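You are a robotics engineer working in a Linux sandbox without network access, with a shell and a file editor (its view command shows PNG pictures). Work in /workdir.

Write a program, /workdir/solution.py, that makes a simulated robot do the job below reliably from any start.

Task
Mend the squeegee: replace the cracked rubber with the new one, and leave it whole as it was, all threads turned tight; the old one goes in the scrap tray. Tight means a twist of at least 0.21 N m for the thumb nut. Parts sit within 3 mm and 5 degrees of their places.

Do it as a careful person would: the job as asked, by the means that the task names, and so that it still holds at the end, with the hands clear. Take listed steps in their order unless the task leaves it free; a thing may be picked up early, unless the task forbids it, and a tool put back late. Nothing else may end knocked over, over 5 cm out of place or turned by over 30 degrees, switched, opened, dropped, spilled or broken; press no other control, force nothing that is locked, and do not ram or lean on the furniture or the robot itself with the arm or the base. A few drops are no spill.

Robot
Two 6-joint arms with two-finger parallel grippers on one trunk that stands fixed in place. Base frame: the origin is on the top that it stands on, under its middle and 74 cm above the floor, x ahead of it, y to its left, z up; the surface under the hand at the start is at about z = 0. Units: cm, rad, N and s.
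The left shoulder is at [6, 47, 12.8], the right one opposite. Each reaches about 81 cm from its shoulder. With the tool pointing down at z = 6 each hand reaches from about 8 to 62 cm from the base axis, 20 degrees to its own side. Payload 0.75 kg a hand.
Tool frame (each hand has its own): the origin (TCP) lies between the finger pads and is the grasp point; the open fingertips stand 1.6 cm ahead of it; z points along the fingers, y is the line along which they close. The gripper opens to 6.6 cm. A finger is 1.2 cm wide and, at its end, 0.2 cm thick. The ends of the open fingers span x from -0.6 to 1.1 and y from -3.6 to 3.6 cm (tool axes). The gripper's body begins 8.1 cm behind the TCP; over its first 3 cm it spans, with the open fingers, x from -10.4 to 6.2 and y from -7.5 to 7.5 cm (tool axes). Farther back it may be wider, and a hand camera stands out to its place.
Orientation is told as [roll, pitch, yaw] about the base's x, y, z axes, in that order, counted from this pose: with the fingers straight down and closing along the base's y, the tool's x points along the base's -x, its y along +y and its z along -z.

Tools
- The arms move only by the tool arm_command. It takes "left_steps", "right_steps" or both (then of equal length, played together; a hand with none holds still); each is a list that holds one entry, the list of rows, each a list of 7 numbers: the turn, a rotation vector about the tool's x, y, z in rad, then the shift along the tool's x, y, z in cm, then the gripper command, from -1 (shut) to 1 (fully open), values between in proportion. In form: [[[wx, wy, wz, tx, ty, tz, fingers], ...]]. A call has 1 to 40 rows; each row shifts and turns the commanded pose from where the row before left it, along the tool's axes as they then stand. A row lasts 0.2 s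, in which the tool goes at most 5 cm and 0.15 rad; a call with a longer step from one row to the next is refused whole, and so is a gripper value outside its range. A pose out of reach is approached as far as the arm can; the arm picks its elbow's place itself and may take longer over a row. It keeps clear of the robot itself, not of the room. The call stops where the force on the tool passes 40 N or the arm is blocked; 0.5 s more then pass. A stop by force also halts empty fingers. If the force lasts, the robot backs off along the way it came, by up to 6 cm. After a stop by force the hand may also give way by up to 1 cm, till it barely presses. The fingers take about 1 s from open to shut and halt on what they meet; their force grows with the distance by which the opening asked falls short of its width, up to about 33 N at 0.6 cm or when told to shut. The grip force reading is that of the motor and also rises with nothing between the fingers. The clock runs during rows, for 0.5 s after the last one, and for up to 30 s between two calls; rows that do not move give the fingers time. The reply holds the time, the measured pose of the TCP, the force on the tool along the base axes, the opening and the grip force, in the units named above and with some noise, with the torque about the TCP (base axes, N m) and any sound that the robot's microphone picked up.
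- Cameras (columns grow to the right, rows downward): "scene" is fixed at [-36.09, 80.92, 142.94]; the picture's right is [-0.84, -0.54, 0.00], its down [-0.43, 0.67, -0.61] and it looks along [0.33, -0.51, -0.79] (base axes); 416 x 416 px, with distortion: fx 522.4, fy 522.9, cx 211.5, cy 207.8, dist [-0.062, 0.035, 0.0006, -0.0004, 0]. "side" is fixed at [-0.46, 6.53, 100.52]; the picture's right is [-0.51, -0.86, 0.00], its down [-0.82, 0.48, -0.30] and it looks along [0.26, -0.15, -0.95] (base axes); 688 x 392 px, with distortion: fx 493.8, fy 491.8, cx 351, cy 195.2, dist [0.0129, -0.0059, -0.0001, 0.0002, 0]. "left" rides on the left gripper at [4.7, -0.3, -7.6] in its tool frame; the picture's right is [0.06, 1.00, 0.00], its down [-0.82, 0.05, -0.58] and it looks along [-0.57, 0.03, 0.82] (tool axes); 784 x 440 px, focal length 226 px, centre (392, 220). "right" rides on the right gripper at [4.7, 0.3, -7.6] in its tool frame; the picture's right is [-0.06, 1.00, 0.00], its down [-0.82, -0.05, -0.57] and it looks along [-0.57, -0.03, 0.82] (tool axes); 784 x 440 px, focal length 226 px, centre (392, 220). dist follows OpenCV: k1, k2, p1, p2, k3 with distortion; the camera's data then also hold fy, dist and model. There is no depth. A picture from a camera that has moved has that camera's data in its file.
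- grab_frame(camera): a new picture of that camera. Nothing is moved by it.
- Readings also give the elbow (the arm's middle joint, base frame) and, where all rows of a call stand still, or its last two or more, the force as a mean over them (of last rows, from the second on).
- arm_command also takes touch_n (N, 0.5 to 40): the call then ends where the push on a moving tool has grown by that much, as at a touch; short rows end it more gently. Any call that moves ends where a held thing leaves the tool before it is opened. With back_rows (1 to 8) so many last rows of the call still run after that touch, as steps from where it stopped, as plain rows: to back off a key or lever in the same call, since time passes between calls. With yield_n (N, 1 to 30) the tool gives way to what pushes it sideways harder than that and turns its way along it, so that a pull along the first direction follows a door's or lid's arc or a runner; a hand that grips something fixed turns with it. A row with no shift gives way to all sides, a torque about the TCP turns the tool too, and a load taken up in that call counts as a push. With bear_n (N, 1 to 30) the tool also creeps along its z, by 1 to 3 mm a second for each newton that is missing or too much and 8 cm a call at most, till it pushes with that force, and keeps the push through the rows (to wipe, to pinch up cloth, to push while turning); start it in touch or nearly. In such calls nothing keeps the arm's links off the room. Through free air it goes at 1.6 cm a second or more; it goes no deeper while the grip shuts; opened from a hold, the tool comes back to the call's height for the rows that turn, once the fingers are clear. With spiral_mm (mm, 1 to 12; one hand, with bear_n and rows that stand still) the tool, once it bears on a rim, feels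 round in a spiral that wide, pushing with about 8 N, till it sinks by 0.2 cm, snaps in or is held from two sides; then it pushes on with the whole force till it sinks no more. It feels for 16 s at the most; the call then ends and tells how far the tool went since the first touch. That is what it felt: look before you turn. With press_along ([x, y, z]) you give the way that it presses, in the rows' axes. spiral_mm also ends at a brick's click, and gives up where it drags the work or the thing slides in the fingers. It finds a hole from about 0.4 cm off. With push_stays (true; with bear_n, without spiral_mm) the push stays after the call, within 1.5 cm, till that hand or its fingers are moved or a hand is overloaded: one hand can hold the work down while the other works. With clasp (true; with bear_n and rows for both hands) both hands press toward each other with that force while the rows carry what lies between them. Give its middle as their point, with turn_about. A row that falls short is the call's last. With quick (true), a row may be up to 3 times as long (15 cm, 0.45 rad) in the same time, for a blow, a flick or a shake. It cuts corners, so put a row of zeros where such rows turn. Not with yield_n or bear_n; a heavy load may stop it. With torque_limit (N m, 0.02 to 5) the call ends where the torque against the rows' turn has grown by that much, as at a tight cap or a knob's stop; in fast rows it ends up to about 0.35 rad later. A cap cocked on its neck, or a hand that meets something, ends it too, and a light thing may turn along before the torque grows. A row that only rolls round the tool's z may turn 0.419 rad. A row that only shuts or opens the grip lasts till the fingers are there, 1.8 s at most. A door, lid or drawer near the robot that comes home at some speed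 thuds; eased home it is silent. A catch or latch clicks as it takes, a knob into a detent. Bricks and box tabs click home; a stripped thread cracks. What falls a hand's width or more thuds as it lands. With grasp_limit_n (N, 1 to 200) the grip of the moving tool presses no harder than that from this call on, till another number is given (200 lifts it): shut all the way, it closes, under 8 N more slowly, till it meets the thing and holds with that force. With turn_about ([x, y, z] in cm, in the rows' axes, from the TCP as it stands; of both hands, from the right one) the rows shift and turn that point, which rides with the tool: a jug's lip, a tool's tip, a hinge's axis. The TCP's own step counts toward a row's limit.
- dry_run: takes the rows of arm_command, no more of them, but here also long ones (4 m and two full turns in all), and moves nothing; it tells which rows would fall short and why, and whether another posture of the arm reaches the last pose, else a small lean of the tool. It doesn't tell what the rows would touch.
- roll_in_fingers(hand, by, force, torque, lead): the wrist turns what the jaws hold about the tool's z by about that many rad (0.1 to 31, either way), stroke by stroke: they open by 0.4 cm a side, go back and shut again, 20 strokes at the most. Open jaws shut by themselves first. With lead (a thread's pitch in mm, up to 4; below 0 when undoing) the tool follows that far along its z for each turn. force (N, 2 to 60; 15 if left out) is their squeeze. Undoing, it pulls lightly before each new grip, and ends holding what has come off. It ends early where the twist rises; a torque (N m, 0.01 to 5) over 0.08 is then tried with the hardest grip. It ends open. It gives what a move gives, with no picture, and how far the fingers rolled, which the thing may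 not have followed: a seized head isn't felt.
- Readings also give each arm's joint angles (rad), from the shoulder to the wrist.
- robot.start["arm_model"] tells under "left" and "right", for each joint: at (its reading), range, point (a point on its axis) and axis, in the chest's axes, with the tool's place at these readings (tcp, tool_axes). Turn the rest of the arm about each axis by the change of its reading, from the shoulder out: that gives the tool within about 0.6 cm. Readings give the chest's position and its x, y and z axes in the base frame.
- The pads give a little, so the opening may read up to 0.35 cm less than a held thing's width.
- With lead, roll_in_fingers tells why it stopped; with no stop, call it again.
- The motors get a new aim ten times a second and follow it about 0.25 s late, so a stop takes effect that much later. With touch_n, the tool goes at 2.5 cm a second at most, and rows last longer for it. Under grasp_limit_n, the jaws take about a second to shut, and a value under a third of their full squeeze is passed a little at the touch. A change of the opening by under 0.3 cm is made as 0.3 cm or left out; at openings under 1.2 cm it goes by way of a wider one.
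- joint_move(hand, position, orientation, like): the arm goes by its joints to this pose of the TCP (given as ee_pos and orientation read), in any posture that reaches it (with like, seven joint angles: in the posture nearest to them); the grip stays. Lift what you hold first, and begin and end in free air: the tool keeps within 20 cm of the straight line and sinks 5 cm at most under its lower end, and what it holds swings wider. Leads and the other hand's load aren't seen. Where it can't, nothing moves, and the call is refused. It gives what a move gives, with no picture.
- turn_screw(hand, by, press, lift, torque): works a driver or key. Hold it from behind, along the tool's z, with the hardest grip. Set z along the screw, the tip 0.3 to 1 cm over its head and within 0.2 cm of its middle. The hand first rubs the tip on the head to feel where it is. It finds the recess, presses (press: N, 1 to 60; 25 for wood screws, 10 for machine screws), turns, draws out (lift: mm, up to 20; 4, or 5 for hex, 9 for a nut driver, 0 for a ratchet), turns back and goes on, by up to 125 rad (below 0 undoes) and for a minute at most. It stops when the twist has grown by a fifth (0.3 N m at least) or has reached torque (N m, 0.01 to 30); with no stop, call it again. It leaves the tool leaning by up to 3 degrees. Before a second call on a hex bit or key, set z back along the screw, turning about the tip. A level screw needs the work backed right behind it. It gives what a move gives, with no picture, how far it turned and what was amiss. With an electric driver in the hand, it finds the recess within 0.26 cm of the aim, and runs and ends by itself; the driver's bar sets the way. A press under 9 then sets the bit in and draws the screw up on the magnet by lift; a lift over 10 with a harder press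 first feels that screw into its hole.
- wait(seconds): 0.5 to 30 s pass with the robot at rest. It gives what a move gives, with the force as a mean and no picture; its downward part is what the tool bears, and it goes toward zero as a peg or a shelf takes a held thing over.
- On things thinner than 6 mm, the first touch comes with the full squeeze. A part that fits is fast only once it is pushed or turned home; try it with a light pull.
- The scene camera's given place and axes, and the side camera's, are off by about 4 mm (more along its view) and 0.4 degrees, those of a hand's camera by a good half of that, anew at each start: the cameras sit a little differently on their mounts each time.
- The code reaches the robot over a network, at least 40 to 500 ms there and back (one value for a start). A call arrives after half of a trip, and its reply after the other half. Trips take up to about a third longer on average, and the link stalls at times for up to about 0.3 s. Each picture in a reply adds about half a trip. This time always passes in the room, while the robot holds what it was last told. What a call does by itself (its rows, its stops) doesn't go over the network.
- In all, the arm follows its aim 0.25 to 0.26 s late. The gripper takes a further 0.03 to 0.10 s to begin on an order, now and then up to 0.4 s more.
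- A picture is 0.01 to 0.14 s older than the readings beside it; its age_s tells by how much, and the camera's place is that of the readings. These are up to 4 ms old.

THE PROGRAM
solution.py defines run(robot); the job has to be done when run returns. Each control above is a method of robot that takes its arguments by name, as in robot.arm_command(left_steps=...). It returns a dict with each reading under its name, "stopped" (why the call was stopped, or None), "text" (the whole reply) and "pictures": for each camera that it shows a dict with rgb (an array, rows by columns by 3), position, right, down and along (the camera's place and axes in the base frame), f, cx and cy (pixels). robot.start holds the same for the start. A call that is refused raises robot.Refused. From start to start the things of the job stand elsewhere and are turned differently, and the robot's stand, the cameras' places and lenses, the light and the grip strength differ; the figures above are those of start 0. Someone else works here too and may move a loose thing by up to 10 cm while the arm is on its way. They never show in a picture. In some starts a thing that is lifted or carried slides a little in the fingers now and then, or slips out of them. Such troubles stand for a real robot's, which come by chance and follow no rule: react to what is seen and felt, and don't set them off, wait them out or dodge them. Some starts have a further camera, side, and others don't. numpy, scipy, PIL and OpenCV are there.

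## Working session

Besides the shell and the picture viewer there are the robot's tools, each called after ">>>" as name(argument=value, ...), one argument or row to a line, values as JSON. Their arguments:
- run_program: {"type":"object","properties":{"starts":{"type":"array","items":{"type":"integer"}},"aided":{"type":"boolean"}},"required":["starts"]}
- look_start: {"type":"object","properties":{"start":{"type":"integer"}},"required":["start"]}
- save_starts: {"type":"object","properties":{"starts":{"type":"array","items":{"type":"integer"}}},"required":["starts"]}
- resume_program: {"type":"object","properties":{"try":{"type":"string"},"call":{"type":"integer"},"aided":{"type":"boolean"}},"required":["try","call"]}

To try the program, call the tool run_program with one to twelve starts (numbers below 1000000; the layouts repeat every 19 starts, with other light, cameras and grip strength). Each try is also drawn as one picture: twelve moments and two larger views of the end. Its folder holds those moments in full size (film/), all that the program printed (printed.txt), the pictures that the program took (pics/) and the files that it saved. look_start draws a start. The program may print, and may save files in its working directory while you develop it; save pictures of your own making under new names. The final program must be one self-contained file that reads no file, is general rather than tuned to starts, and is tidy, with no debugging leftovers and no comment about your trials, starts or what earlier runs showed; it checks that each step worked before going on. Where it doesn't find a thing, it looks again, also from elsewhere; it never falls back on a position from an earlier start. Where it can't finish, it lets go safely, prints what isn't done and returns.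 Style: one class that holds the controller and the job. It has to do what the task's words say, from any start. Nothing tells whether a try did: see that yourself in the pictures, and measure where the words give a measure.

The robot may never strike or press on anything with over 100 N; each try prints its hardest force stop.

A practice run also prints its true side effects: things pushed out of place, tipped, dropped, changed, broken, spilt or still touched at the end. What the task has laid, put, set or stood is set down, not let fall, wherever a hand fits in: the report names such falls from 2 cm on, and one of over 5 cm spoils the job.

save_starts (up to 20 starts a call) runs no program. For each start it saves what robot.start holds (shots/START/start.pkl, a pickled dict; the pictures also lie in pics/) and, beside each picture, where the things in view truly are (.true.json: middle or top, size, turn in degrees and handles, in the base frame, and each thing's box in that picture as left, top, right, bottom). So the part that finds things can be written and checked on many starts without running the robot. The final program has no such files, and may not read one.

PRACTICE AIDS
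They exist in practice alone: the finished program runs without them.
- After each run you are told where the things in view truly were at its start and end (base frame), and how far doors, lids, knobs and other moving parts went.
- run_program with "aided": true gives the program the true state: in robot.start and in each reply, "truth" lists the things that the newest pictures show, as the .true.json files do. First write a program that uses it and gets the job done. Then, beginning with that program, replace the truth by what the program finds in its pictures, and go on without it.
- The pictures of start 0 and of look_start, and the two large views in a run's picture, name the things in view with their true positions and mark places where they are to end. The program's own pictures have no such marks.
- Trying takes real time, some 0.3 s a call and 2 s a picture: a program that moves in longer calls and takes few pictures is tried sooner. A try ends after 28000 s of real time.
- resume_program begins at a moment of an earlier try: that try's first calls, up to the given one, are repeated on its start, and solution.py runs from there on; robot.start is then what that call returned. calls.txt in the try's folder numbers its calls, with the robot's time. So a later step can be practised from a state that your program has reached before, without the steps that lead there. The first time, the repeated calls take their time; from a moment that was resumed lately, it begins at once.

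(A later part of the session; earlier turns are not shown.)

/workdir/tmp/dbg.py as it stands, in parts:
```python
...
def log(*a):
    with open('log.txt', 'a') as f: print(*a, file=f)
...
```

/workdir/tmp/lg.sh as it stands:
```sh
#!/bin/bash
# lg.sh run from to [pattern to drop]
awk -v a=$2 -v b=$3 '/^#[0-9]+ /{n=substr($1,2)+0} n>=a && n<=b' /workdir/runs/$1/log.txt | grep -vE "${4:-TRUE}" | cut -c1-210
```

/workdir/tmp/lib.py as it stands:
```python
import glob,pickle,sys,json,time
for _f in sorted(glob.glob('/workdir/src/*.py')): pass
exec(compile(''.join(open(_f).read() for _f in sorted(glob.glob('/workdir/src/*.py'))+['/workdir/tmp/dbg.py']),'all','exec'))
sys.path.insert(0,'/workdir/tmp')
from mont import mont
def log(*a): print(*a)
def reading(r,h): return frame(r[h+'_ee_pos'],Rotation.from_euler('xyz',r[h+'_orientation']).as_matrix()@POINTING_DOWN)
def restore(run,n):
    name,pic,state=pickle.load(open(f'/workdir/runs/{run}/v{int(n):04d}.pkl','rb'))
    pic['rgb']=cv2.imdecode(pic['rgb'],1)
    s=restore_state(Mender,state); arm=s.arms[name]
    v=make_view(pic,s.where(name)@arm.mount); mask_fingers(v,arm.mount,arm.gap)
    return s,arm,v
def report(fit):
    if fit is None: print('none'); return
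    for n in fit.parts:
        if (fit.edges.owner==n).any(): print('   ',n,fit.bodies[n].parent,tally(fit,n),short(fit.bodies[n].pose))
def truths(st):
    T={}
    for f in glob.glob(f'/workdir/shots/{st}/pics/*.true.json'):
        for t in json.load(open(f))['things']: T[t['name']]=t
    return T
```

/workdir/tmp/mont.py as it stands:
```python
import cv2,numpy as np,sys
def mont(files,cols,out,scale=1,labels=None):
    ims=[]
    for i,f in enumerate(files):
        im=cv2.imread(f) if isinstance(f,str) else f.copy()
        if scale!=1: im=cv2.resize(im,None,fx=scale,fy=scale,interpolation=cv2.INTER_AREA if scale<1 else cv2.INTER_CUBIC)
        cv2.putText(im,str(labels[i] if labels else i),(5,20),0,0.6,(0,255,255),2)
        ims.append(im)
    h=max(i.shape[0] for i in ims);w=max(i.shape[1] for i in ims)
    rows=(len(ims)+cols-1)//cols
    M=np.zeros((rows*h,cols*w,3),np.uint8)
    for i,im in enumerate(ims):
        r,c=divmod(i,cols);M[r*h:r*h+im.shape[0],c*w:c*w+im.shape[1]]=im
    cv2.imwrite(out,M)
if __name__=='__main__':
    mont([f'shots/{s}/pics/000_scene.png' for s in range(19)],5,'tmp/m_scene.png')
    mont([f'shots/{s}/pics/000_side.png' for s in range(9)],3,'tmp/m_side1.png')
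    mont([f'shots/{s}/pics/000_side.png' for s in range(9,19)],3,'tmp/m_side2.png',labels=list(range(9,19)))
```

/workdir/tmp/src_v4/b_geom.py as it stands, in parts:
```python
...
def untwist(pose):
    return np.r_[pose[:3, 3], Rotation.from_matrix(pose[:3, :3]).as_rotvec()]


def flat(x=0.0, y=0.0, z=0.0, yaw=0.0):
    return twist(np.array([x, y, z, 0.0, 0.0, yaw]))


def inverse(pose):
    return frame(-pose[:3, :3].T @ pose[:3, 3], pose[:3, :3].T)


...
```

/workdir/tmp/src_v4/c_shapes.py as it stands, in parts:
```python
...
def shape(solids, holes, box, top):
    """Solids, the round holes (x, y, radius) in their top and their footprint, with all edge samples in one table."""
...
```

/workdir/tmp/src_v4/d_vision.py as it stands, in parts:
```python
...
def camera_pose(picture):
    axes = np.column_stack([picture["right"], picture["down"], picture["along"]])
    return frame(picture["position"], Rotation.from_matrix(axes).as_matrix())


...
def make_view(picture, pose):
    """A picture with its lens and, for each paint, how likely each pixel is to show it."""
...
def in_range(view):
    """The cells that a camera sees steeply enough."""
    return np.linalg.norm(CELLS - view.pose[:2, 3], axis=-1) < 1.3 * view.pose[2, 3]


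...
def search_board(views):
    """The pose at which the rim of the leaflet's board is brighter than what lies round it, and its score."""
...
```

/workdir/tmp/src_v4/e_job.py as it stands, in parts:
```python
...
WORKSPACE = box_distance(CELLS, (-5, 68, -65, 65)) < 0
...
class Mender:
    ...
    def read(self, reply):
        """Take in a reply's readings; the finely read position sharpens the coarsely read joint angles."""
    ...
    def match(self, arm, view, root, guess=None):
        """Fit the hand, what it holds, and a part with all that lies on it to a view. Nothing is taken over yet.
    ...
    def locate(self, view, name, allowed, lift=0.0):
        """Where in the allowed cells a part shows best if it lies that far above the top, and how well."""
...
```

```bash
cd /workdir && tmp/lg.sh 017_start21 100 173 xxx | grep -E "^#|TRUE (thumb nut \[4|squeegee handle)|  nut1 handle" | sed 's/  */ /g' | awk '/grab/{printf "\n%s",$0; next} /TRUE|nut1/{printf " |%s",$0; next} {printf "\n   %s",$0}' | sed 's/TRUE squeegee handle//; s/TRUE thumb nut//; s/ pos \[[^,]*, [^,]*,/ z/' | cut -c1-170 | tail -62
```

```text
   #112 t=181.7 r 2 z 4.99] q6 -2.848 F [-5.0, -6.4, -0.5] Tz 0.03 gap 2.5 33.3 
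   #113 t=183.1 r 3 z 4.63] q6 -2.848 F [10.6, 15.7, 1.4] Tz 0.0 gap 3.9 0.2 
   #114 t=186.5 r 14 z 4.87] q6 2.84 F [10.5, 13.4, 1.8] Tz 0.01 gap 3.9 0.0 
#115 grab right |  [36.9, 1.7, 2.2] -7.0 0 [0.0, 4.3] |  [41.5, -2.1, 3.5] 12.0 0 [2.7, 4.2] | nut1 handle [5.0, -0.0, 2.73, 0.0, -0.0, -0.0]
   #116 t=188.3 r 5 z 4.59] q6 2.847 F [12.3, 15.3, 2.3] Tz 0.03 gap 3.9 0.0 
   #117 t=189.9 r 5 z 4.59] q6 2.845 F [-2.9, -3.8, -3.2] Tz 0.0 gap 3.9 0.1 
   #118 t=191.4 r 5 z 4.83] q6 2.845 F [12.4, 15.3, 1.9] Tz -0.02 gap 3.9 0.1 
   #119 t=192.8 r 3 z 4.88] q6 2.845 F [-9.6, -13.5, -1.0] Tz 0.02 gap 2.57 32.7 
   #120 t=196.2 r 14 z 4.94] q6 -2.836 F [8.9, 11.4, 4.7] Tz -0.03 gap 2.5 33.1 
   #121 t=197.2 r 2 z 5.08] q6 -2.841 F [-14.8, -18.2, -7.9] Tz 0.04 gap 2.5 32.7 
   #122 t=198.5 r 3 z 5.09] q6 -2.841 F [7.9, 10.5, 0.9] Tz 0.0 gap 3.9 0.1 
   #123 t=201.9 r 14 z 5.21] q6 2.834 F [3.8, 4.9, 1.1] Tz 0.0 gap 3.9 0.0 
#124 grab right |  [36.9, 1.7, 2.2] -7.0 0 [0.0, 4.3] |  [41.4, -2.2, 3.6] -29.0 0 [2.8, 4.3] | nut1 handle [5.0, -0.0, 2.84, 0.0, -0.01, 0.0]
   #125 t=203.7 r 5 z 4.79] q6 2.831 F [-1.9, -4.1, -3.0] Tz 0.02 gap 3.9 0.0 
   #126 t=205.5 r 3 z 4.78] q6 2.831 F [12.1, 15.0, 0.4] Tz 0.0 gap 2.65 32.6 
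   #127 t=209.0 r 14 z 4.88] q6 -2.845 F [2.9, 4.6, 0.1] Tz -0.06 gap 2.61 32.7 
   #128 t=210.0 r 2 z 4.88] q6 -2.848 F [5.0, 6.3, 0.3] Tz 0.03 gap 2.61 32.9 
   #129 t=211.4 r 3 z 5.13] q6 -2.848 F [-6.0, -7.7, -2.9] Tz 0.0 gap 3.82 0.0 
   #130 t=214.7 r 14 z 5.13] q6 2.836 F [6.9, 8.8, 1.3] Tz -0.03 gap 3.82 0.0 
#131 grab right |  [36.9, 1.6, 2.2] -8.0 0 [0.0, 4.3] |  [41.4, -2.3, 3.7] -64.0 0 [3.0, 4.5] | nut1 handle [5.0, 0.0, 2.94, -0.0, -0.01, 0.0]
   #132 t=216.5 r 5 z 5.07] q6 2.833 F [7.0, 7.6, 0.4] Tz 0.01 gap 3.82 0.1 
   #133 t=217.9 r 3 z 5.08] q6 2.833 F [-2.2, -1.1, 0.3] Tz 0.0 gap 2.69 33.1 
   #134 t=221.3 r 14 z 5.21] q6 -2.838 F [4.6, 5.7, 0.8] Tz -0.05 gap 2.69 33.6 
   #135 t=222.2 r 2 z 5.21] q6 -2.84 F [10.6, 12.3, 1.8] Tz 0.06 gap 2.69 32.6 
   #136 t=223.6 r 3 z 5.28] q6 -2.84 F [7.8, 10.9, 1.6] Tz -0.03 gap 3.9 0.0 
   #137 t=227.0 r 14 z 5.14] q6 2.834 F [1.2, 1.5, -1.3] Tz 0.01 gap 3.9 0.1 
#138 grab right |  [36.8, 1.5, 2.2] -7.0 0 [0.0, 4.3] |  [41.4, -2.4, 3.8] -99.0 0 [3.1, 4.6] | nut1 handle [5.0, -0.0, 3.08, -0.0, 0.0, 0.0]
   #139 t=228.6 r 3 z 5.16] q6 2.845 F [-3.7, -3.5, 0.2] Tz 0.02 gap 2.65 33.2 
   #140 t=231.9 r 14 z 5.27] q6 -2.836 F [7.7, 9.3, -0.3] Tz -0.03 gap 2.65 33.0 
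   #141 t=233.0 r 2 z 5.51] q6 -2.84 F [5.9, 7.9, -0.4] Tz -0.06 gap 2.65 33.3 
   #142 t=234.4 r 3 z 5.62] q6 -2.84 F [-9.4, -10.7, -2.8] Tz 0.01 gap 3.86 0.0 
   #143 t=237.8 r 14 z 5.29] q6 2.838 F [-4.8, -6.6, -3.2] Tz -0.02 gap 3.86 0.1 
#144 grab right |  [41.4, -8.3, 2.2] 123.0 0 [0.0, 4.3] |  [41.4, -2.3, 3.9] -132.0 0 [3.1, 4.6]
   #145 t=240.0 r 7 z 9.35] q6 2.833 F [-5.8, -7.8, -1.3] Tz 0.01 gap 3.86 0.0 
   #146 t=241.2 r 3 z 9.34] q6 2.833 F [3.0, 3.9, 2.4] Tz 0.01 gap 3.86 0.0 
   #147 t=243.0 r 6 z 12.99] q6 2.902 F [6.8, 9.3, 3.5] Tz 0.01 gap 3.86 0.1 
#148 grab right |  [41.4, -8.3, 2.2] 123.0 0 [0.0, 4.3] |  [41.4, -2.3, 3.9] -132.0 0 [3.1, 4.6] | nut1 handle [5.0, 0.0, 3.09, -0.0, -0.01, -0.0]
   #149 t=245.4 r 6 z 8.56] q6 2.848 F [10.3, 12.9, 3.4] Tz 0.02 gap 3.86 0.1 
   #150 t=247.0 r 5 z 9.09] q6 2.848 F [-11.4, -14.7, -4.3] Tz -0.05 gap 3.86 0.0 
#151 grab right |  [41.4, -8.3, 2.2] 123.0 0 [0.0, 4.3] |  [41.4, -2.3, 3.9] -132.0 0 [3.1, 4.6] | nut1 handle [5.0, 0.0, 3.14, 0.0, 0.0, -0.0]
   #152 t=249.1 r 7 z 5.28] q6 2.85 F [4.9, 6.0, 0.8] Tz 0.01 gap 3.86 0.0 
#153 grab right |  [41.4, -8.3, 2.2] 123.0 0 [0.0, 4.3] |  [41.4, -2.3, 3.9] -132.0 0 [3.1, 4.6] | nut1 handle [5.0, 0.0, 3.16, 0.0, -0.0, -0.0]
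   #154 t=250.9 r 5 z 5.21] q6 2.852 F [3.3, 5.6, 0.6] Tz 0.0 gap 3.86 0.1 
   #155 t=252.5 r 3 z 5.22] q6 2.852 F [-2.1, -2.2, 0.0] Tz 0.01 gap 2.5 33.4 
   #156 t=255.8 r 14 z 5.33] q6 -2.834 F [7.2, 7.7, 4.2] Tz -0.04 gap 2.5 33.2 
   #157 t=256.8 r 2 z 5.44] q6 -2.84 F [-14.5, -18.1, -7.8] Tz 0.03 gap 2.5 33.5 
   #158 t=258.2 r 3 z 5.54] q6 -2.838 F [5.7, 8.1, 1.8] Tz -0.02 gap 3.9 0.1 
   #159 t=261.5 r 14 z 5.65] q6 2.834 F [5.0, 6.6, 2.3] Tz 0.01 gap 3.9 0.2 
#160 grab right |  [41.3, -8.2, 2.2] 123.0 0 [0.0, 4.3] |  [41.2, -2.3, 4.0] -166.0 0 [3.2, 4.7] | nut1 handle [5.0, 0.0, 3.27, 0.0, 0.0, -0.0]
   #161 t=263.3 r 5 z 5.54] q6 2.836 F [-9.4, -11.2, -3.8] Tz -0.02 gap 3.9 0.0 
   #162 t=264.7 r 3 z 5.59] q6 2.836 F [-11.0, -13.2, 0.2] Tz 0.01 gap 2.61 32.6 
   #163 t=268.1 r 14 z 5.72] q6 -2.838 F [-9.5, -13.6, -0.6] Tz 0.04 gap 2.61 33.1 
   #164 t=269.1 r 2 z 5.9] q6 -2.845 F [-11.2, -14.1, -4.2] Tz 0.04 gap 2.61 33.3 
   #165 t=270.4 r 3 z 6.02] q6 -2.845 F [-10.1, -13.4, -4.3] Tz 0.04 gap 3.9 0.0 
   #166 t=273.8 r 14 z 5.85] q6 2.834 F [-4.5, -3.9, -1.8] Tz 0.04 gap 3.9 0.1 
#167 grab right |  [41.4, -8.2, 2.2] 123.0 0 [0.0, 4.3] |  [41.4, -2.2, 4.1] 158.0 0 [3.3, 4.8] | nut1 handle [5.0, 0.0, 3.36, 0.01, 0.01, -0.0]
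   #168 t=275.6 r 5 z 5.5] q6 2.831 F [-7.3, -10.4, -3.9] Tz 0.0 gap 3.9 0.0 
   #169 t=276.9 r 3 z 5.44] q6 2.831 F [12.6, 16.8, 5.6] Tz -0.02 gap 2.69 33.9 
   #170 t=280.3 r 14 z 5.69] q6 -2.838 F [-12.2, -15.3, -3.5] Tz 0.0 gap 2.69 32.7 
   #171 t=282.1 r 6 z 6.44] q6 -2.841 F [10.7, 13.5, 2.8] Tz 0.0 gap 2.69 32.8 
#172 grab right |  [41.4, -8.3, 2.2] 123.0 0 [0.0, 4.3] |  [41.3, -2.2, 5.1] 123.0 0 [4.3, 5.9]
   #173 t=284.2 r 7 z 7.48] q6 -2.841 F [10.7, 13.6, 2.3] Tz -0.01 gap 2.69 33.0 
```

```bash
cd /workdir && cat > tmp/wander.py <<'EOF'
import re,sys,glob,numpy as np
rows=[]
for f in glob.glob('runs/01[67]_*/log.txt'):
    last={}
    for l in open(f):
        m=re.match(r'#(\d+) t=\S+ (\w) (\d+) .*?pos (\[.*?\]) q6 (\S+) F (\[.*?\]) Tz (\S+) gap (\S+)',l)
        if not m: continue
        h=m.group(2); p=np.array(eval(m.group(4))); q=float(m.group(5)); gap=float(m.group(8))
        if h in last and abs(q-last[h][1])>4 and gap>3.5 and int(m.group(3))<16 and np.linalg.norm(p-last[h][0])<1:
            sh=np.array([6,47 if h=='l' else -47,12.8]); rows.append((f[5:16],round(np.linalg.norm(p+[0,0,20]-sh)),*(abs(p-last[h][0]))))
        last[h]=(p,q)
import collections
g=collections.defaultdict(list)
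for r in rows: g[r[1],r[0]].append(r[2:])
for k in sorted(g):
    if len(g[k])>3: print(k,len(g[k]),np.sqrt((np.array(g[k])**2).mean(0)).round(2))
EOF
python tmp/wander.py; python tmp/ins.py new 017_start21 | cut -c1-190 | head -40
```

```text
(21, '017_start29') 9 [0.03 0.02 0.01]
(26, '016_start3/') 5 [0.03 0.03 0.02]
(27, '016_start3/') 8 [0.04 0.03 0.03]
(29, '017_start29') 7 [0.07 0.05 0.03]
(35, '016_start3/') 12 [0.04 0.04 0.02]
(36, '016_start9/') 7 [0.02 0.02 0.02]
(36, '017_start31') 6 [0.05 0.01 0.04]
(36, '017_start37') 12 [0.05 0.05 0.02]
(37, '016_start9/') 6 [0.06 0.02 0.01]
(37, '017_start37') 13 [0.06 0.05 0.05]
(38, '017_start36') 9 [0.05 0.03 0.02]
(39, '017_start36') 4 [0.08 0.08 0.02]
(40, '016_start0/') 8 [0.03 0.04 0.03]
(41, '017_start20') 5 [0.03 0.03 0.01]
(42, '017_start20') 8 [0.03 0.03 0.03]
(42, '017_start25') 6 [0.05 0.04 0.03]
(42, '017_start34') 7 [0.03 0.05 0.03]
(43, '017_start27') 11 [0.06 0.03 0.04]
(43, '017_start34') 6 [0.03 0.06 0.03]
(44, '017_start34') 9 [0.04 0.05 0.03]
(45, '016_start9/') 7 [0.04 0.04 0.04]
(45, '017_start34') 4 [0.03 0.05 0.03]
(46, '016_start9/') 7 [0.06 0.03 0.02]
(46, '017_start31') 6 [0.04 0.06 0.02]
(47, '017_start36') 13 [0.05 0.04 0.04]
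(50, '016_start0/') 5 [0.03 0.08 0.06]
(50, '017_start20') 7 [0.04 0.05 0.04]
(51, '016_start0/') 6 [0.05 0.04 0.06]
(51, '017_start20') 5 [0.02 0.05 0.05]
(53, '017_start27') 13 [0.06 0.07 0.09]
(53, '017_start33') 9 [0.02 0.05 0.03]
(55, '017_start21') 5 [0.06 0.08 0.07]
(58, '017_start21') 9 [0.05 0.07 0.18]
(59, '017_start21') 5 [0.04 0.09 0.19]
--- 017_start21
== slip_on right new @266
   #270 hand [-0.14  0.01  1.81] [-0.22 -0.12 -0.09] | on [-4.11  2.67  6.57] [0.6 0.3 0.5] 89/89+57/57 31/31+11/11 |  123.0 1 [6.5, 7.5] Fz -1.9
   #274 hand [-0.15  0.01  1.81] [-0.45 -0.11 -0.05] | on [ 0.08 -1.35  5.01] [0.2 0.2 0.1] 89/89+57/57 30/30+7/7 |  123.0 1 [4.9, 5.9] Fz -3.8
   #279 hand [-0.16  0.01  1.81] [-0.48 -0.18 -0.08] | on [ 0.02 -1.39  4.78] [ 0.  0. -0.] 88/88+57/57 30/30+8/8 |  123.0 0 [4.7, 5.7] Fz -1.1
   #284 hand [-0.16  0.01  1.82] [-0.48 -0.15 -0.07] | on [ 0.07 -1.35  4.57] [ 0.1 -0.1 -0.1] 88/88+56/57 30/30+8/8 |  123.0 1 [4.5, 5.5] Fz -3.6
   #289 hand [-0.16  0.01  1.82] [-0.49 -0.16 -0.07] | on [ 0.03 -1.32  4.66] [ 0.2  0.1 -0. ] 88/88+57/57 29/29+8/8 |  123.0 1 [4.6, 5.6] Fz -4.8
   #294 hand [-0.16  0.01  1.82] [-0.46 -0.12 -0.07] | on [-0.03 -1.45  4.57] [-0.1 -0.  -0.1] 89/89+57/57 29/29+5/5 |  123.0 0 [4.5, 5.5] Fz -3.4
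   #299 hand [-0.16  0.01  1.82] [-0.49 -0.52 -0.03] | on [ 0.06 -1.44  4.27] [-0.3  0.3 -0. ] 88/88+57/57 29/29+5/6 |  123.0 0 [4.2, 5.2] Fz 0.9
   #303 hand [-0.14  0.01  1.81] [-0.17 -0.53 -0.06] | on [-3.95  2.59  6.53] [ 0.5 -0.2  0. ] 87/87+56/57 30/30+12/12 |  123.0 1 [6.4, 7.5] Fz -3.0
   #307 hand [-0.16  0.01  1.81] [-0.43 -0.57 -0.04] | on [ 0.06 -1.29  4.79] [ 0.1  0.1 -0.3] 88/88+53/57 30/30+7/8 |  123.0 1 [4.7, 5.7] Fz -1.8
   #311 hand [-0.15  0.01  1.81] [-0.45 -0.54 -0.04] | on [ 0.03 -1.36  4.62] [ 0.1  0.  -0.2] 88/88+57/57 30/30+8/8 |  123.0 1 [4.5, 5.5] Fz -4.8
   #313 hand [-0.15  0.01  1.81] [-0.48 -0.73 -0.03] | on [ 0.   -1.4   4.27] [-0.3  0.2 -0.2] 88/88+57/57 29/29+8/8 |  123.0 0 [4.2, 5.2] Fz -3.9
!! TROUBLE in slip_on the new rubber doesn't go over the studs
== slip_on right new @335
   #339 hand [-0.02  0.01  1.91] [-0.03 -0.05  0.15] | on [-4.02  2.69  6.54] [ 1.  -0.   0.1] 88/88+57/57 31/31+11/11 |  123.0 1 [6.4, 7.5] Fz -4.8
   #342 hand [-0.04  0.01  1.91] [-0.39 -0.04  0.18] | on [-0.07 -1.56  5.1 ] [-0.4  0.1 -0.3] 88/88+57/57 30/30+5/5 |  122.0 0 [5.0, 6.0] Fz -2.2
   #347 hand [-0.03  0.01  1.91] [-0.24 -0.06  0.17] | on [ 0.03 -1.31  4.42] [ 0.3  0.1 -0.1] 88/88+57/57 30/30+8/8 |  123.0 1 [4.3, 5.3] Fz 0.8
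   #350 hand [-0.03  0.01  1.91] [-0.29 -0.05  0.18] | on [-0.01 -1.35  4.56] [ 0.1  0.  -0.1] 88/88+56/57 30/30+8/8 |  123.0 1 [4.5, 5.5] Fz -1.2
   #352 hand [-0.01  0.01  1.92] [-0.15 -2.2   0.23] | on [-0.   -1.35  4.08] [0.2 2.2 0.1] 89/89+57/57 29/29+8/9 |  123.0 2 [3.7, 5.3] Fz 0.5
   #356 hand [0.   0.01 1.92] [-0.03 -2.31  0.22] | on [-3.97  2.61  6.16] [ 0.8  0.1 -0.3] 88/88+56/57 29/29+11/11 |  123.0 1 [6.0, 7.1] Fz -0.5
   #359 hand [-0.01  0.01  1.92] [-0.17 -2.33  0.25] | on [ 0.06 -1.38  5.06] [-0.  -0.1 -0.3] 89/89+54/57 30/30+5/5 |  123.0 1 [4.9, 6.0] Fz -0.7
   #362 hand [-0.01  0.01  1.92] [-0.24 -2.3   0.23] | on [ 0.02 -1.43  4.69] [-0.2 -0.   0. ] 89/89+54/57 29/30+5/5 |  123.0 0 [4.6, 5.6] Fz -1.6
   #364 hand [-0.01  0.01  1.92] [-0.24 -2.6   0.23] | on [ 0.07 -1.56  4.37] [-0.8  0.1 -0. ] 89/89+54/57 29/29+5/5 |  123.0 0 [4.3, 5.2] Fz -0.7
!! TROUBLE in slip_on the new rubber doesn't go over the studs
== slip_on right new @386
   #390 hand [0.03 0.01 1.93] [ 0.1  -0.06  0.23] | on [-3.92  2.6   6.74] [ 0.7 -0.3  0.4] 88/88+57/57 31/31+11/11 |  123.0 1 [6.6, 7.7] Fz 0.7
   #395 hand [0.02 0.01 1.93] [-0.32 -0.06  0.27] | on [ 0.07 -1.46  4.86] [-0.3 -0.   0. ] 88/88+57/57 30/30+6/6 |  123.0 0 [4.8, 5.7] Fz 2.1
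   #397 hand [0.01 0.01 1.93] [-0.39 -0.11  0.27] | on [ 0.04 -1.36  4.56] [-0.  -0.2 -0. ] 88/88+57/57 30/30+8/8 |  123.0 1 [4.4, 5.5] Fz -1.2
   #399 hand [0.01 0.01 1.93] [-0.41 -0.27  0.26] | on [ 0.04 -1.39  3.72] [-0.1  0.3 -0.1] 88/88+57/57 28/28+9/9 |  123.0 1 [3.7, 4.6] Fz 1.1
   #401 hand [0.   0.01 1.93] [-0.18 -0.32  0.26] | on [ 0.09 -1.26  3.18] [ 0.8  0.1 -0.1] 88/88+44/52 27/28+47/47 |  123.0 1 [3.1, 4.1] Fz -5.3
```

```bash
cd /workdir && cp tmp/src_v4/f_job.py src/f_job.py && python - <<'EOF'
import pickle,glob,numpy as np
for f in sorted(glob.glob('shots/*/start.pkl'),key=lambda f:int(f.split('/')[1])):
    s=pickle.load(open(f,'rb')); print(f.split('/')[1],{k:np.round(p['position']).astype(int).tolist() for k,p in s['pictures'].items() if k in('scene','side')})
EOF
cat tmp/mock.py; tail -8 runs/017_start35/printed.txt; ls runs/017_start35/pics | head
```

```text
0 {'scene': [-36, 81, 143], 'side': [0, 7, 101]}
1 {'scene': [-35, -108, 132], 'side': [31, -15, 110]}
2 {'scene': [-41, -73, 85], 'side': [6, 12, 99]}
3 {'scene': [-14, -57, 90], 'side': [-24, 33, 141]}
4 {'scene': [-19, -69, 107], 'side': [6, 8, 104]}
5 {'scene': [-60, -76, 92], 'side': [2, 7, 113]}
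6 {'scene': [-33, -65, 102], 'side': [-3, 12, 99]}
7 {'scene': [-24, 56, 69], 'side': [15, 19, 100]}
8 {'scene': [-10, -53, 117], 'side': [10, 14, 104]}
9 {'scene': [2, -44, 90], 'side': [-7, 17, 138]}
10 {'scene': [-13, -52, 96], 'side': [44, 23, 119]}
11 {'scene': [-10, -51, 74], 'side': [-11, 12, 99]}
12 {'scene': [-35, 55, 68], 'side': [4, -12, 112]}
13 {'scene': [2, 53, 96], 'side': [-17, -22, 141]}
14 {'scene': [-42, 54, 71], 'side': [-17, -12, 107]}
15 {'scene': [-3, 64, 83], 'side': [1, -7, 138]}
16 {'scene': [-14, -69, 109], 'side': [7, 7, 106]}
17 {'scene': [-24, 68, 72], 'side': [-10, 2, 109]}
18 {'scene': [-22, -63, 90], 'side': [-29, -20, 143]}
"""Kinematic stand-in with ideal vision: checks the job's logic and planning only."""
exec(open('/workdir/tmp/lib.py').read())
class Refused(Exception): pass
class Mock:
    Refused=Refused
    def __init__(s,st):
        s.start=pickle.load(open(f'/workdir/shots/{st}/start.pkl','rb')); d=s.start
        chest=frame(d["chest position"], np.array(d["chest axes"]).T)
        s.ch={h:make_chain(d['arm_model'][h],chest) for h in HANDS}; s.q={h:s.ch[h].at.copy() for h in HANDS}; s.gap={h:6.6 for h in HANDS}
        s.t=0; s.n=0; s.job=None; s.tz=0; s.bad=[]
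    def reply(s,stopped=None):
        r={'stopped':stopped}
        for h in HANDS:
            a=np.zeros(7); a[JOINTS]=s.q[h]; r[h+'_joint angles']=a; r[h+'_ee_pos']=forward(s.ch[h],s.q[h])[0][:3,3]; r[h+'_finger_gap']=s.gap[h]; r[h+'_ft_torque']=[0,0,s.tz]
        return r
    def grab_frame(s,camera): s.t+=.3; return {'pictures':s.start['pictures']}
    def arm_command(s,torque_limit=None,**k):
        (key,rows),=k.items(); h=key[:-6]; s.t+=.8+.2*len(rows[0]); s.n+=1; J=s.job; stop=None; s.tz=0
        for r in rows[0]:
            P=forward(s.ch[h],s.q[h])[0]@twist(np.r_[r[3:6],r[:3]]); q0=s.q[h]
            if abs(np.array(r[:6])).max()>0: s.q[h],short=solve(s.ch[h],P,s.q[h])
            if abs(s.q[h][5])>3.05 or s.q[h][2]<0.3: s.bad.append(('joint',s.q[h].round(2).tolist()))
            g=min(box_distance(seen_from(*P[:2,3],heading(P),q),HAND_BOX)-q[2] for q in POSTS)
            if g<-0.5: s.bad.append(('post',round(g,1),P[:2,3].round(0).tolist()))
            if s.leaf is not None:
                L=carry(inverse(P),s.leaf)
                def bd(lo,hi): return np.linalg.norm(np.maximum(np.maximum(np.array(lo)-L,L-np.array(hi)),0),axis=1).min()
                d=min(bd((-10.4,-7.5,-12),(6.2,7.5,-8.1)),bd((-4,-4,-24),(4,4,-8)),bd((3,-3,-14),(9,3,-6)),bd((-3,-5,-8),(3,5,1.7)))
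                if d<s.near[0]: s.near=(round(d,1),h,P[:3,3].round(0).tolist(),round(np.degrees(wrap(heading(P)))),J.notes[-1:] )
            want=3.3*(r[6]+1)
            near=[n for n in ('nut0','nut1','strip','old','new') if np.linalg.norm(J.grip_pose(n,0)[:3,3]-P[:3,3])<(2.8 if n in NUTS else .6) or J.on(n)==h]
            s.gap[h]=max(want,SHAPES[near[0]].width-.2) if near else want
            if near and want==0 and near[0] in NUTS and J.on(near[0])=='handle':
                b=J.bodies[near[0]]; z=b.pose[2,3]-HANDS[h]*(s.q[h][5]-q0[5])*PITCH/2/np.pi
                b.pose=raised(SEATS[near[0]],np.clip(z,2.6,3.32)-2.6)
                if z<2.6:
                    s.tz=.5
                    if torque_limit: stop='torque'; break
        return s.reply(stop)
class Ideal(Mender):
    def view_from(s,arm): return None
    def match(s,arm,view,root,guess=None): return Record(bodies=s.bodies)
    def accept(s,arm,fit): pass
    def sight(s,arm,name): return True
    def shows(s,arm,*n): return True
    def leads(s,name): yield s.truth[name]
    def fixed_views(s): return s.views
    def room_map(s):
        s.wide=super().room_map(); return s.wide
    def plan(s,*a):
        r=super().plan(*a); s.notes.append(f'{a[0]}:{r[0].name[0]}'+('' if r[2] else '*')); return r
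    def free_spot(s,arm,name,goals):
        r=super().free_spot(arm,name,goals); s.spots.append((name,r)); return r
    def stroke_range(s,nut):
        r=super().stroke_range(nut); s.notes.append(f'{nut}:{r[0].name[0]}[{r[1]:.1f},{r[2]:.1f}]'); return r
agreement=lambda fit,name:1.0
def one(st):
    m=Mock(st); J=Ideal(m); m.job=J; T=truths(st); J.notes=[]; J.spots=[]
    P=lambda t:flat(*t.get('centre',t.get('top'))[:2],0,np.radians(t['yaw']))
    J.truth={'handle':P(T['clamp strip']),'new':P(T['new rubber']),'tray':P(T['scrap'])}
    if st in (3,5,10): T['squeegee leaflet']={3:dict(centre=[53.6,-8.6],yaw=-90),5:dict(centre=[59.8,-3.5],yaw=-90),10:dict(centre=[59.2,1.5],yaw=-85)}[st]
    m.leaf=None; m.near=(99,)
    if 'squeegee leaflet' in T:
        u,v=[a.ravel() for a in np.meshgrid(np.linspace(-21,21,29),np.linspace(0,1,20))]
        m.leaf=carry(P(T['squeegee leaflet']),np.c_[u,-9.6+15*v,26.6*v])
    J.views=[make_view(p,camera_pose(p)) for c,p in m.start['pictures'].items() if c in ('scene',)]
    J.run(); print(st,'t',round(m.t),'calls',m.n,' '.join(J.notes),m.bad[:3],len(m.bad),'LEAF',m.near,flush=True)
    im=np.repeat((np.clip(J.wide,0,11)*10).astype(np.uint8)[...,None],3,2)
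    def box(P,b,c):
        q=(carry(P,[(b[0],b[2],0),(b[1],b[2],0),(b[1],b[3],0),(b[0],b[3],0)])[:,:2]-CELLS[0,0])/CELL
        cv2.polylines(im,[q[:,::-1].round().astype(np.int32)],True,c,1)
    for n,p in J.truth.items(): box(p,J.footprint(n),(255,160,0))
    if 'squeegee leaflet' in T: box(P(T['squeegee leaflet']),(-21,21,-9.6,9.6),(255,255,255))
    for x,y,_,r in POSTS: box(flat(x,y),(-r*.9,r*.9)*2,(0,0,0))
    for n,p in J.spots: box(p,SHAPES[n].box,(0,255,255) if n in NUTS else (0,255,0) if n=='strip' else (0,0,255))
    return im[::-1,::-1].copy()
if __name__=='__main__':
    from multiprocessing import Pool
    sts=[int(a) for a in sys.argv[1:]] or range(19)
    mont(Pool(2).map(one,sts),5,'/workdir/tmp/m1.png',labels=list(sts))
  File "solution.py", line 477, in window_round
    return tuple(slice(max(used.min() - margin, 0), used.max() + margin + 1) for used in np.nonzero(allowed))
  File "solution.py", line 477, in <genexpr>
    return tuple(slice(max(used.min() - margin, 0), used.max() + margin + 1) for used in np.nonzero(allowed))
                           ~~~~~~~~^^
    return umr_minimum(a, axis, None, out, keepdims, initial, where)
ValueError: zero-size array to reduction operation minimum which has no identity
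000_left.json
000_left.png
000_right.json
000_right.png
000_scene.json
000_scene.png
000_side.json
000_side.png
004_scene.json
004_scene.png
```

```bash
cd /workdir && python - <<'EOF'
import glob,json,numpy as np
for d in sorted(glob.glob('runs/017_*')):
    print(d[-7:],[(c,np.round(json.load(open(f'{d}/pics/000_{c}.json'))['position']).astype(int).tolist()) for c in ('scene','side') if glob.glob(f'{d}/pics/000_{c}.json')])
import cv2
a=cv2.imread('runs/017_start35/pics/004_scene.png'); b=cv2.imread(sorted(glob.glob('runs/017_start35/pics/00[45]_side.png'))[0])
h=max(a.shape[0],b.shape[0]); P=lambda i:np.pad(i,((0,h-i.shape[0]),(0,0),(0,0)))
cv2.imwrite('tmp/m1.png',np.hstack([P(a),P(b)]))
EOF
```

```text
start20 [('scene', [-49, 54, 109]), ('side', [-14, -18, 139])]
start21 [('scene', [55, -63, 71]), ('side', [-2, -17, 96])]
start25 [('scene', [-36, 43, 70]), ('side', [-8, -20, 95])]
start26 [('scene', [-21, 46, 81]), ('side', [29, 7, 100])]
start27 [('scene', [-24, -48, 114]), ('side', [-18, 28, 131])]
start29 [('scene', [-31, 80, 113]), ('side', [13, 4, 119])]
start31 [('scene', [-23, 50, 119]), ('side', [-3, -21, 104])]
start33 [('scene', [-49, 93, 82]), ('side', [-17, -6, 107])]
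start34 [('scene', [-59, -92, 117]), ('side', [1, 20, 139])]
start35 [('scene', [53, 81, 67]), ('side', [-125, 206, 126])]
start36 [('scene', [-32, -57, 73]), ('side', [-12, -7, 108])]
start37 [('scene', [-29, 54, 95]), ('side', [-19, -7, 116])]
```

View /workdir/tmp/m1.png

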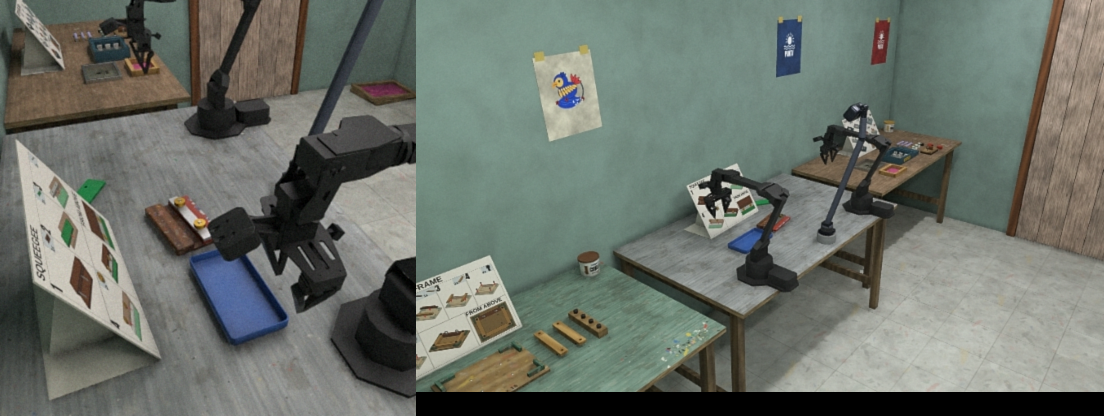

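>>> save_starts(
  starts=[35,21,40,41,42,43,44,45,46,47,48,49,50,51,52,53,54,55,56,57],
)

```text
shots/35: start.pkl, pics/000_scene.true.json, pics/000_right.true.json, pics/000_left.true.json, pics/000_side.true.json
shots/21: start.pkl, pics/000_scene.true.json, pics/000_right.true.json, pics/000_left.true.json, pics/000_side.true.json
shots/40: start.pkl, pics/000_scene.true.json, pics/000_right.true.json, pics/000_left.true.json, pics/000_side.true.json
shots/41: start.pkl, pics/000_scene.true.json, pics/000_right.true.json, pics/000_left.true.json, pics/000_side.true.json
shots/42: start.pkl, pics/000_scene.true.json, pics/000_right.true.json, pics/000_left.true.json, pics/000_side.true.json
shots/43: start.pkl, pics/000_scene.true.json, pics/000_right.true.json, pics/000_left.true.json, pics/000_side.true.json
shots/44: start.pkl, pics/000_scene.true.json, pics/000_right.true.json, pics/000_left.true.json, pics/000_side.true.json
shots/45: start.pkl, pics/000_scene.true.json, pics/000_right.true.json, pics/000_left.true.json, pics/000_side.true.json
shots/46: start.pkl, pics/000_scene.true.json, pics/000_right.true.json, pics/000_left.true.json, pics/000_side.true.json
shots/47: start.pkl, pics/000_scene.true.json, pics/000_right.true.json, pics/000_left.true.json, pics/000_side.true.json
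shots/48: start.pkl, pics/000_scene.true.json, pics/000_right.true.json, pics/000_left.true.json, pics/000_side.true.json
shots/49: start.pkl, pics/000_scene.true.json, pics/000_right.true.json, pics/000_left.true.json, pics/000_side.true.json
shots/50: start.pkl, pics/000_scene.true.json, pics/000_right.true.json, pics/000_left.true.json, pics/000_side.true.json
shots/51: start.pkl, pics/000_scene.true.json, pics/000_right.true.json, pics/000_left.true.json, pics/000_side.true.json
shots/52: start.pkl, pics/000_scene.true.json, pics/000_right.true.json, pics/000_left.true.json, pics/000_side.true.json
shots/53: start.pkl, pics/000_scene.true.json, pics/000_right.true.json, pics/000_left.true.json, pics/000_side.true.json
shots/54: start.pkl, pics/000_scene.true.json, pics/000_right.true.json, pics/000_left.true.json, pics/000_side.true.json
shots/55: start.pkl, pics/000_scene.true.json, pics/000_right.true.json, pics/000_left.true.json, pics/000_side.true.json
shots/56: start.pkl, pics/000_scene.true.json, pics/000_right.true.json, pics/000_left.true.json, pics/000_side.true.json
shots/57: start.pkl, pics/000_scene.true.json, pics/000_right.true.json, pics/000_left.true.json, pics/000_side.true.json
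```

>>> save_starts(
  starts=[58,59,60,61,62,63,64,65,66,67,68,69,70,71,72,73,74,75,76,77],
)

```text
shots/58: start.pkl, pics/000_scene.true.json, pics/000_right.true.json, pics/000_left.true.json, pics/000_side.true.json
shots/59: start.pkl, pics/000_scene.true.json, pics/000_right.true.json, pics/000_left.true.json, pics/000_side.true.json
shots/60: start.pkl, pics/000_scene.true.json, pics/000_right.true.json, pics/000_left.true.json, pics/000_side.true.json
shots/61: start.pkl, pics/000_scene.true.json, pics/000_right.true.json, pics/000_left.true.json, pics/000_side.true.json
shots/62: start.pkl, pics/000_scene.true.json, pics/000_right.true.json, pics/000_left.true.json, pics/000_side.true.json
shots/63: start.pkl, pics/000_scene.true.json, pics/000_right.true.json, pics/000_left.true.json, pics/000_side.true.json
shots/64: start.pkl, pics/000_scene.true.json, pics/000_right.true.json, pics/000_left.true.json, pics/000_side.true.json
shots/65: start.pkl, pics/000_scene.true.json, pics/000_right.true.json, pics/000_left.true.json, pics/000_side.true.json
shots/66: start.pkl, pics/000_scene.true.json, pics/000_right.true.json, pics/000_left.true.json, pics/000_side.true.json
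shots/67: start.pkl, pics/000_scene.true.json, pics/000_right.true.json, pics/000_left.true.json, pics/000_side.true.json
shots/68: start.pkl, pics/000_scene.true.json, pics/000_right.true.json, pics/000_left.true.json, pics/000_side.true.json
shots/69: start.pkl, pics/000_scene.true.json, pics/000_right.true.json, pics/000_left.true.json, pics/000_side.true.json
shots/70: start.pkl, pics/000_scene.true.json, pics/000_right.true.json, pics/000_left.true.json, pics/000_side.true.json
shots/71: start.pkl, pics/000_scene.true.json, pics/000_right.true.json, pics/000_left.true.json, pics/000_side.true.json
shots/72: start.pkl, pics/000_scene.true.json, pics/000_right.true.json, pics/000_left.true.json, pics/000_side.true.json
shots/73: start.pkl, pics/000_scene.true.json, pics/000_right.true.json, pics/000_left.true.json, pics/000_side.true.json
shots/74: start.pkl, pics/000_scene.true.json, pics/000_right.true.json, pics/000_left.true.json, pics/000_side.true.json
shots/75: start.pkl, pics/000_scene.true.json, pics/000_right.true.json, pics/000_left.true.json, pics/000_side.true.json
shots/76: start.pkl, pics/000_scene.true.json, pics/000_right.true.json, pics/000_left.true.json, pics/000_side.true.json
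shots/77: start.pkl, pics/000_scene.true.json, pics/000_right.true.json, pics/000_left.true.json, pics/000_side.true.json
```

>>> save_starts(
  starts=[78,79,80,81,82,83,84,85,86,87,88,89,90,91,92,93,94,95,96,97],
)

```text
shots/78: start.pkl, pics/000_scene.true.json, pics/000_right.true.json, pics/000_left.true.json, pics/000_side.true.json
shots/79: start.pkl, pics/000_scene.true.json, pics/000_right.true.json, pics/000_left.true.json, pics/000_side.true.json
shots/80: start.pkl, pics/000_scene.true.json, pics/000_right.true.json, pics/000_left.true.json, pics/000_side.true.json
shots/81: start.pkl, pics/000_scene.true.json, pics/000_right.true.json, pics/000_left.true.json, pics/000_side.true.json
shots/82: start.pkl, pics/000_scene.true.json, pics/000_right.true.json, pics/000_left.true.json, pics/000_side.true.json
shots/83: start.pkl, pics/000_scene.true.json, pics/000_right.true.json, pics/000_left.true.json, pics/000_side.true.json
shots/84: start.pkl, pics/000_scene.true.json, pics/000_right.true.json, pics/000_left.true.json, pics/000_side.true.json
shots/85: start.pkl, pics/000_scene.true.json, pics/000_right.true.json, pics/000_left.true.json, pics/000_side.true.json
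shots/86: start.pkl, pics/000_scene.true.json, pics/000_right.true.json, pics/000_left.true.json, pics/000_side.true.json
shots/87: start.pkl, pics/000_scene.true.json, pics/000_right.true.json, pics/000_left.true.json, pics/000_side.true.json
shots/88: start.pkl, pics/000_scene.true.json, pics/000_right.true.json, pics/000_left.true.json, pics/000_side.true.json
shots/89: start.pkl, pics/000_scene.true.json, pics/000_right.true.json, pics/000_left.true.json, pics/000_side.true.json
shots/90: start.pkl, pics/000_scene.true.json, pics/000_right.true.json, pics/000_left.true.json, pics/000_side.true.json
shots/91: start.pkl, pics/000_scene.true.json, pics/000_right.true.json, pics/000_left.true.json, pics/000_side.true.json
shots/92: start.pkl, pics/000_scene.true.json, pics/000_right.true.json, pics/000_left.true.json, pics/000_side.true.json
shots/93: start.pkl, pics/000_scene.true.json, pics/000_right.true.json, pics/000_left.true.json, pics/000_side.true.json
shots/94: start.pkl, pics/000_scene.true.json, pics/000_right.true.json, pics/000_left.true.json, pics/000_side.true.json
shots/95: start.pkl, pics/000_scene.true.json, pics/000_right.true.json, pics/000_left.true.json, pics/000_side.true.json
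shots/96: start.pkl, pics/000_scene.true.json, pics/000_right.true.json, pics/000_left.true.json, pics/000_side.true.json
shots/97: start.pkl, pics/000_scene.true.json, pics/000_right.true.json, pics/000_left.true.json, pics/000_side.true.json
```

```bash
cd /workdir && cat tmp/lib.py | head -50; cat > tmp/coarse.py <<'EOF'
exec(open('/workdir/tmp/lib.py').read())
import os
STS=sorted(int(d) for d in os.listdir('/workdir/shots'))
def truth_all():
    T={}
    for st in STS:
        for k,v in truths(st).items(): T.setdefault(st%19,{}).setdefault(k,[]).append((st,v))
    return T
ALL=truth_all()
def one(st):
    class R: start=pickle.load(open(f'/workdir/shots/{st}/start.pkl','rb'))
    J=Mender(R); T={k:v[0][1] for k,v in ALL[st%19].items()}; T.update(truths(st))
    views=[make_view(p,camera_pose(p)) for c,p in R.start['pictures'].items() if c in ('scene','side')]
    P=lambda t:flat(*t.get('centre',t.get('top'))[:2],0,np.radians(t['yaw']))
    out=[f'{st:3d}']; 
    for vs in (views,views[:1]):
        b,s=search_board(vs); L=P(T['squeegee leaflet'])@flat(0,-9.6); e=untwist(inverse(L)@b)
        out.append(f'B{s:.2f}({e[0]:.0f},{e[1]:.0f},{np.degrees(e[5]):.0f})'+('!!' if s<.35 else '??' if abs(e[1])>2.5 or abs(e[0])>4 or abs(e[5])>.1 else '  '))
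        if vs is views and s>.35: J.board=b
    for n,t in (('tray','scrap'),('new','new rubber'),('handle','clamp strip')):
        o=n[0]+':'
        for v in views:
            al=WORKSPACE&in_range(v)
            if not al.any(): o+=' ----   '; continue
            g,s=J.locate(v,n,al); d=np.linalg.norm(g[:2,3]-P(T[t])[:2,3]) if g is not None else 99
            o+=f' {s:.2f}/{d:.0f}'+('X' if d>5 and s>.35 else ' ')
        out.append(o)
    out.append(str([np.round(v.pose[:3,3]).astype(int).tolist() for v in views]))
    return ' '.join(out)
if __name__=='__main__':
    from multiprocessing import Pool
    for l in Pool(2).imap(one,[int(a) for a in sys.argv[1:]] or [s for s in STS if s>18]): print(l,flush=True)
EOF
python - <<'EOF'
exec(open('/workdir/tmp/coarse.py').read().split('def one')[0])
for k in ('clamp strip','squeegee leaflet','new rubber'):
    print(k,[(st,v['centre'][:2],v['yaw']) for st,v in ALL[2][k]])
EOF
```

```text
import glob,pickle,sys,json,time
for _f in sorted(glob.glob('/workdir/src/*.py')): pass
exec(compile(''.join(open(_f).read() for _f in sorted(glob.glob('/workdir/src/*.py'))+['/workdir/tmp/dbg.py']),'all','exec'))
sys.path.insert(0,'/workdir/tmp')
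from mont import mont
def log(*a): print(*a)
def reading(r,h): return frame(r[h+'_ee_pos'],Rotation.from_euler('xyz',r[h+'_orientation']).as_matrix()@POINTING_DOWN)
def restore(run,n):
    name,pic,state=pickle.load(open(f'/workdir/runs/{run}/v{int(n):04d}.pkl','rb'))
    pic['rgb']=cv2.imdecode(pic['rgb'],1)
    s=restore_state(Mender,state); arm=s.arms[name]
    v=make_view(pic,s.where(name)@arm.mount); mask_fingers(v,arm.mount,arm.gap)
    return s,arm,v
def report(fit):
    if fit is None: print('none'); return
    for n in fit.parts:
        if (fit.edges.owner==n).any(): print('   ',n,fit.bodies[n].parent,tally(fit,n),short(fit.bodies[n].pose))
def truths(st):
    T={}
    for f in glob.glob(f'/workdir/shots/{st}/pics/*.true.json'):
        for t in json.load(open(f))['things']: T[t['name']]=t
    return T
clamp strip [(2, [36.6, -1.3], -8.0), (21, [36.6, -1.3], -8.0), (40, [36.6, -1.3], -8.0), (59, [36.6, -1.3], -8.0), (78, [36.6, -1.3], -8.0), (97, [36.6, -1.3], -8.0)]
squeegee leaflet [(2, [62.9, -2.3], -96.0), (21, [62.9, -2.3], -96.0), (40, [62.9, -2.3], -96.0), (59, [62.9, -2.3], -96.0), (78, [62.9, -2.3], -96.0), (97, [62.9, -2.3], -96.0)]
new rubber [(2, [27.0, -29.7], -25.0), (21, [27.0, -29.7], -25.0), (40, [27.0, -29.7], -25.0), (59, [27.0, -29.7], -25.0), (78, [27.0, -29.7], -25.0), (97, [27.0, -29.7], -25.0)]
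```

```bash
cd /workdir && sed -i 's/< 1.3 \* view.pose\[2, 3\]/< 1.8 * view.pose[2, 3]/' src/d_vision.py && time OMP_NUM_THREADS=1 timeout 570 python tmp/coarse.py
```

```text
 21 B0.84(0,-0,-0)   B0.99(0,0,0)   t: 0.93/1  0.68/0  n: 0.96/1  0.96/0  h: 0.67/0  0.77/0  [[55, -63, 71], [-2, -17, 96]]
 35 B0.92(0,0,0)   B0.95(0,0,0)   t: 0.91/0  0.31/10  n: 0.52/1  -0.42/59  h: 0.62/1  -0.32/72  [[53, 81, 67], [-125, 206, 126]]
 40 B0.81(-0,-1,1)   B0.90(-1,-1,1)   t: 0.94/1  0.23/4  n: 0.96/1  0.97/0  h: 0.68/1  0.45/1  [[63, -53, 76], [7, 22, 97]]
 41 B0.65(-1,0,-0)   B0.41(-2,-4,13)?? t: 0.97/0  0.96/1  n: 0.95/1  0.91/1  h: 0.74/2  0.82/1  [[-22, 56, 69], [-24, 5, 136]]
 42 B0.71(1,-1,0)   B0.70(1,-0,-2)   t: 0.94/2  ----    n: 0.97/1  ----    h: 0.61/1  ----    [[-22, -47, 72], [-67, -127, 46]]multiprocessing.pool.RemoteTraceback: 
"""
Traceback (most recent call last):
  File "/workdir/tmp/coarse.py", line 17, in one
    b,s=search_board(vs); L=P(T['squeegee leaflet'])@flat(0,-9.6); e=untwist(inverse(L)@b)
                              ~^^^^^^^^^^^^^^^^^^^^
KeyError: 'squeegee leaflet'
"""

The above exception was the direct cause of the following exception:

Traceback (most recent call last):
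  File "/workdir/tmp/coarse.py", line 32, in <module>
    for l in Pool(2).imap(one,[int(a) for a in sys.argv[1:]] or [s for s in STS if s>18]): print(l,flush=True)
             ~~~~~~~~~~~~^^^^^^^^^^^^^^^^^^^^^^^^^^^^^^^^^^^^^^^^^^^^^^^^^^^^^^^^^^^^^^^^
KeyError: 'squeegee leaflet'

real	0m8.968s
user	0m17.102s
sys	0m0.307s
```

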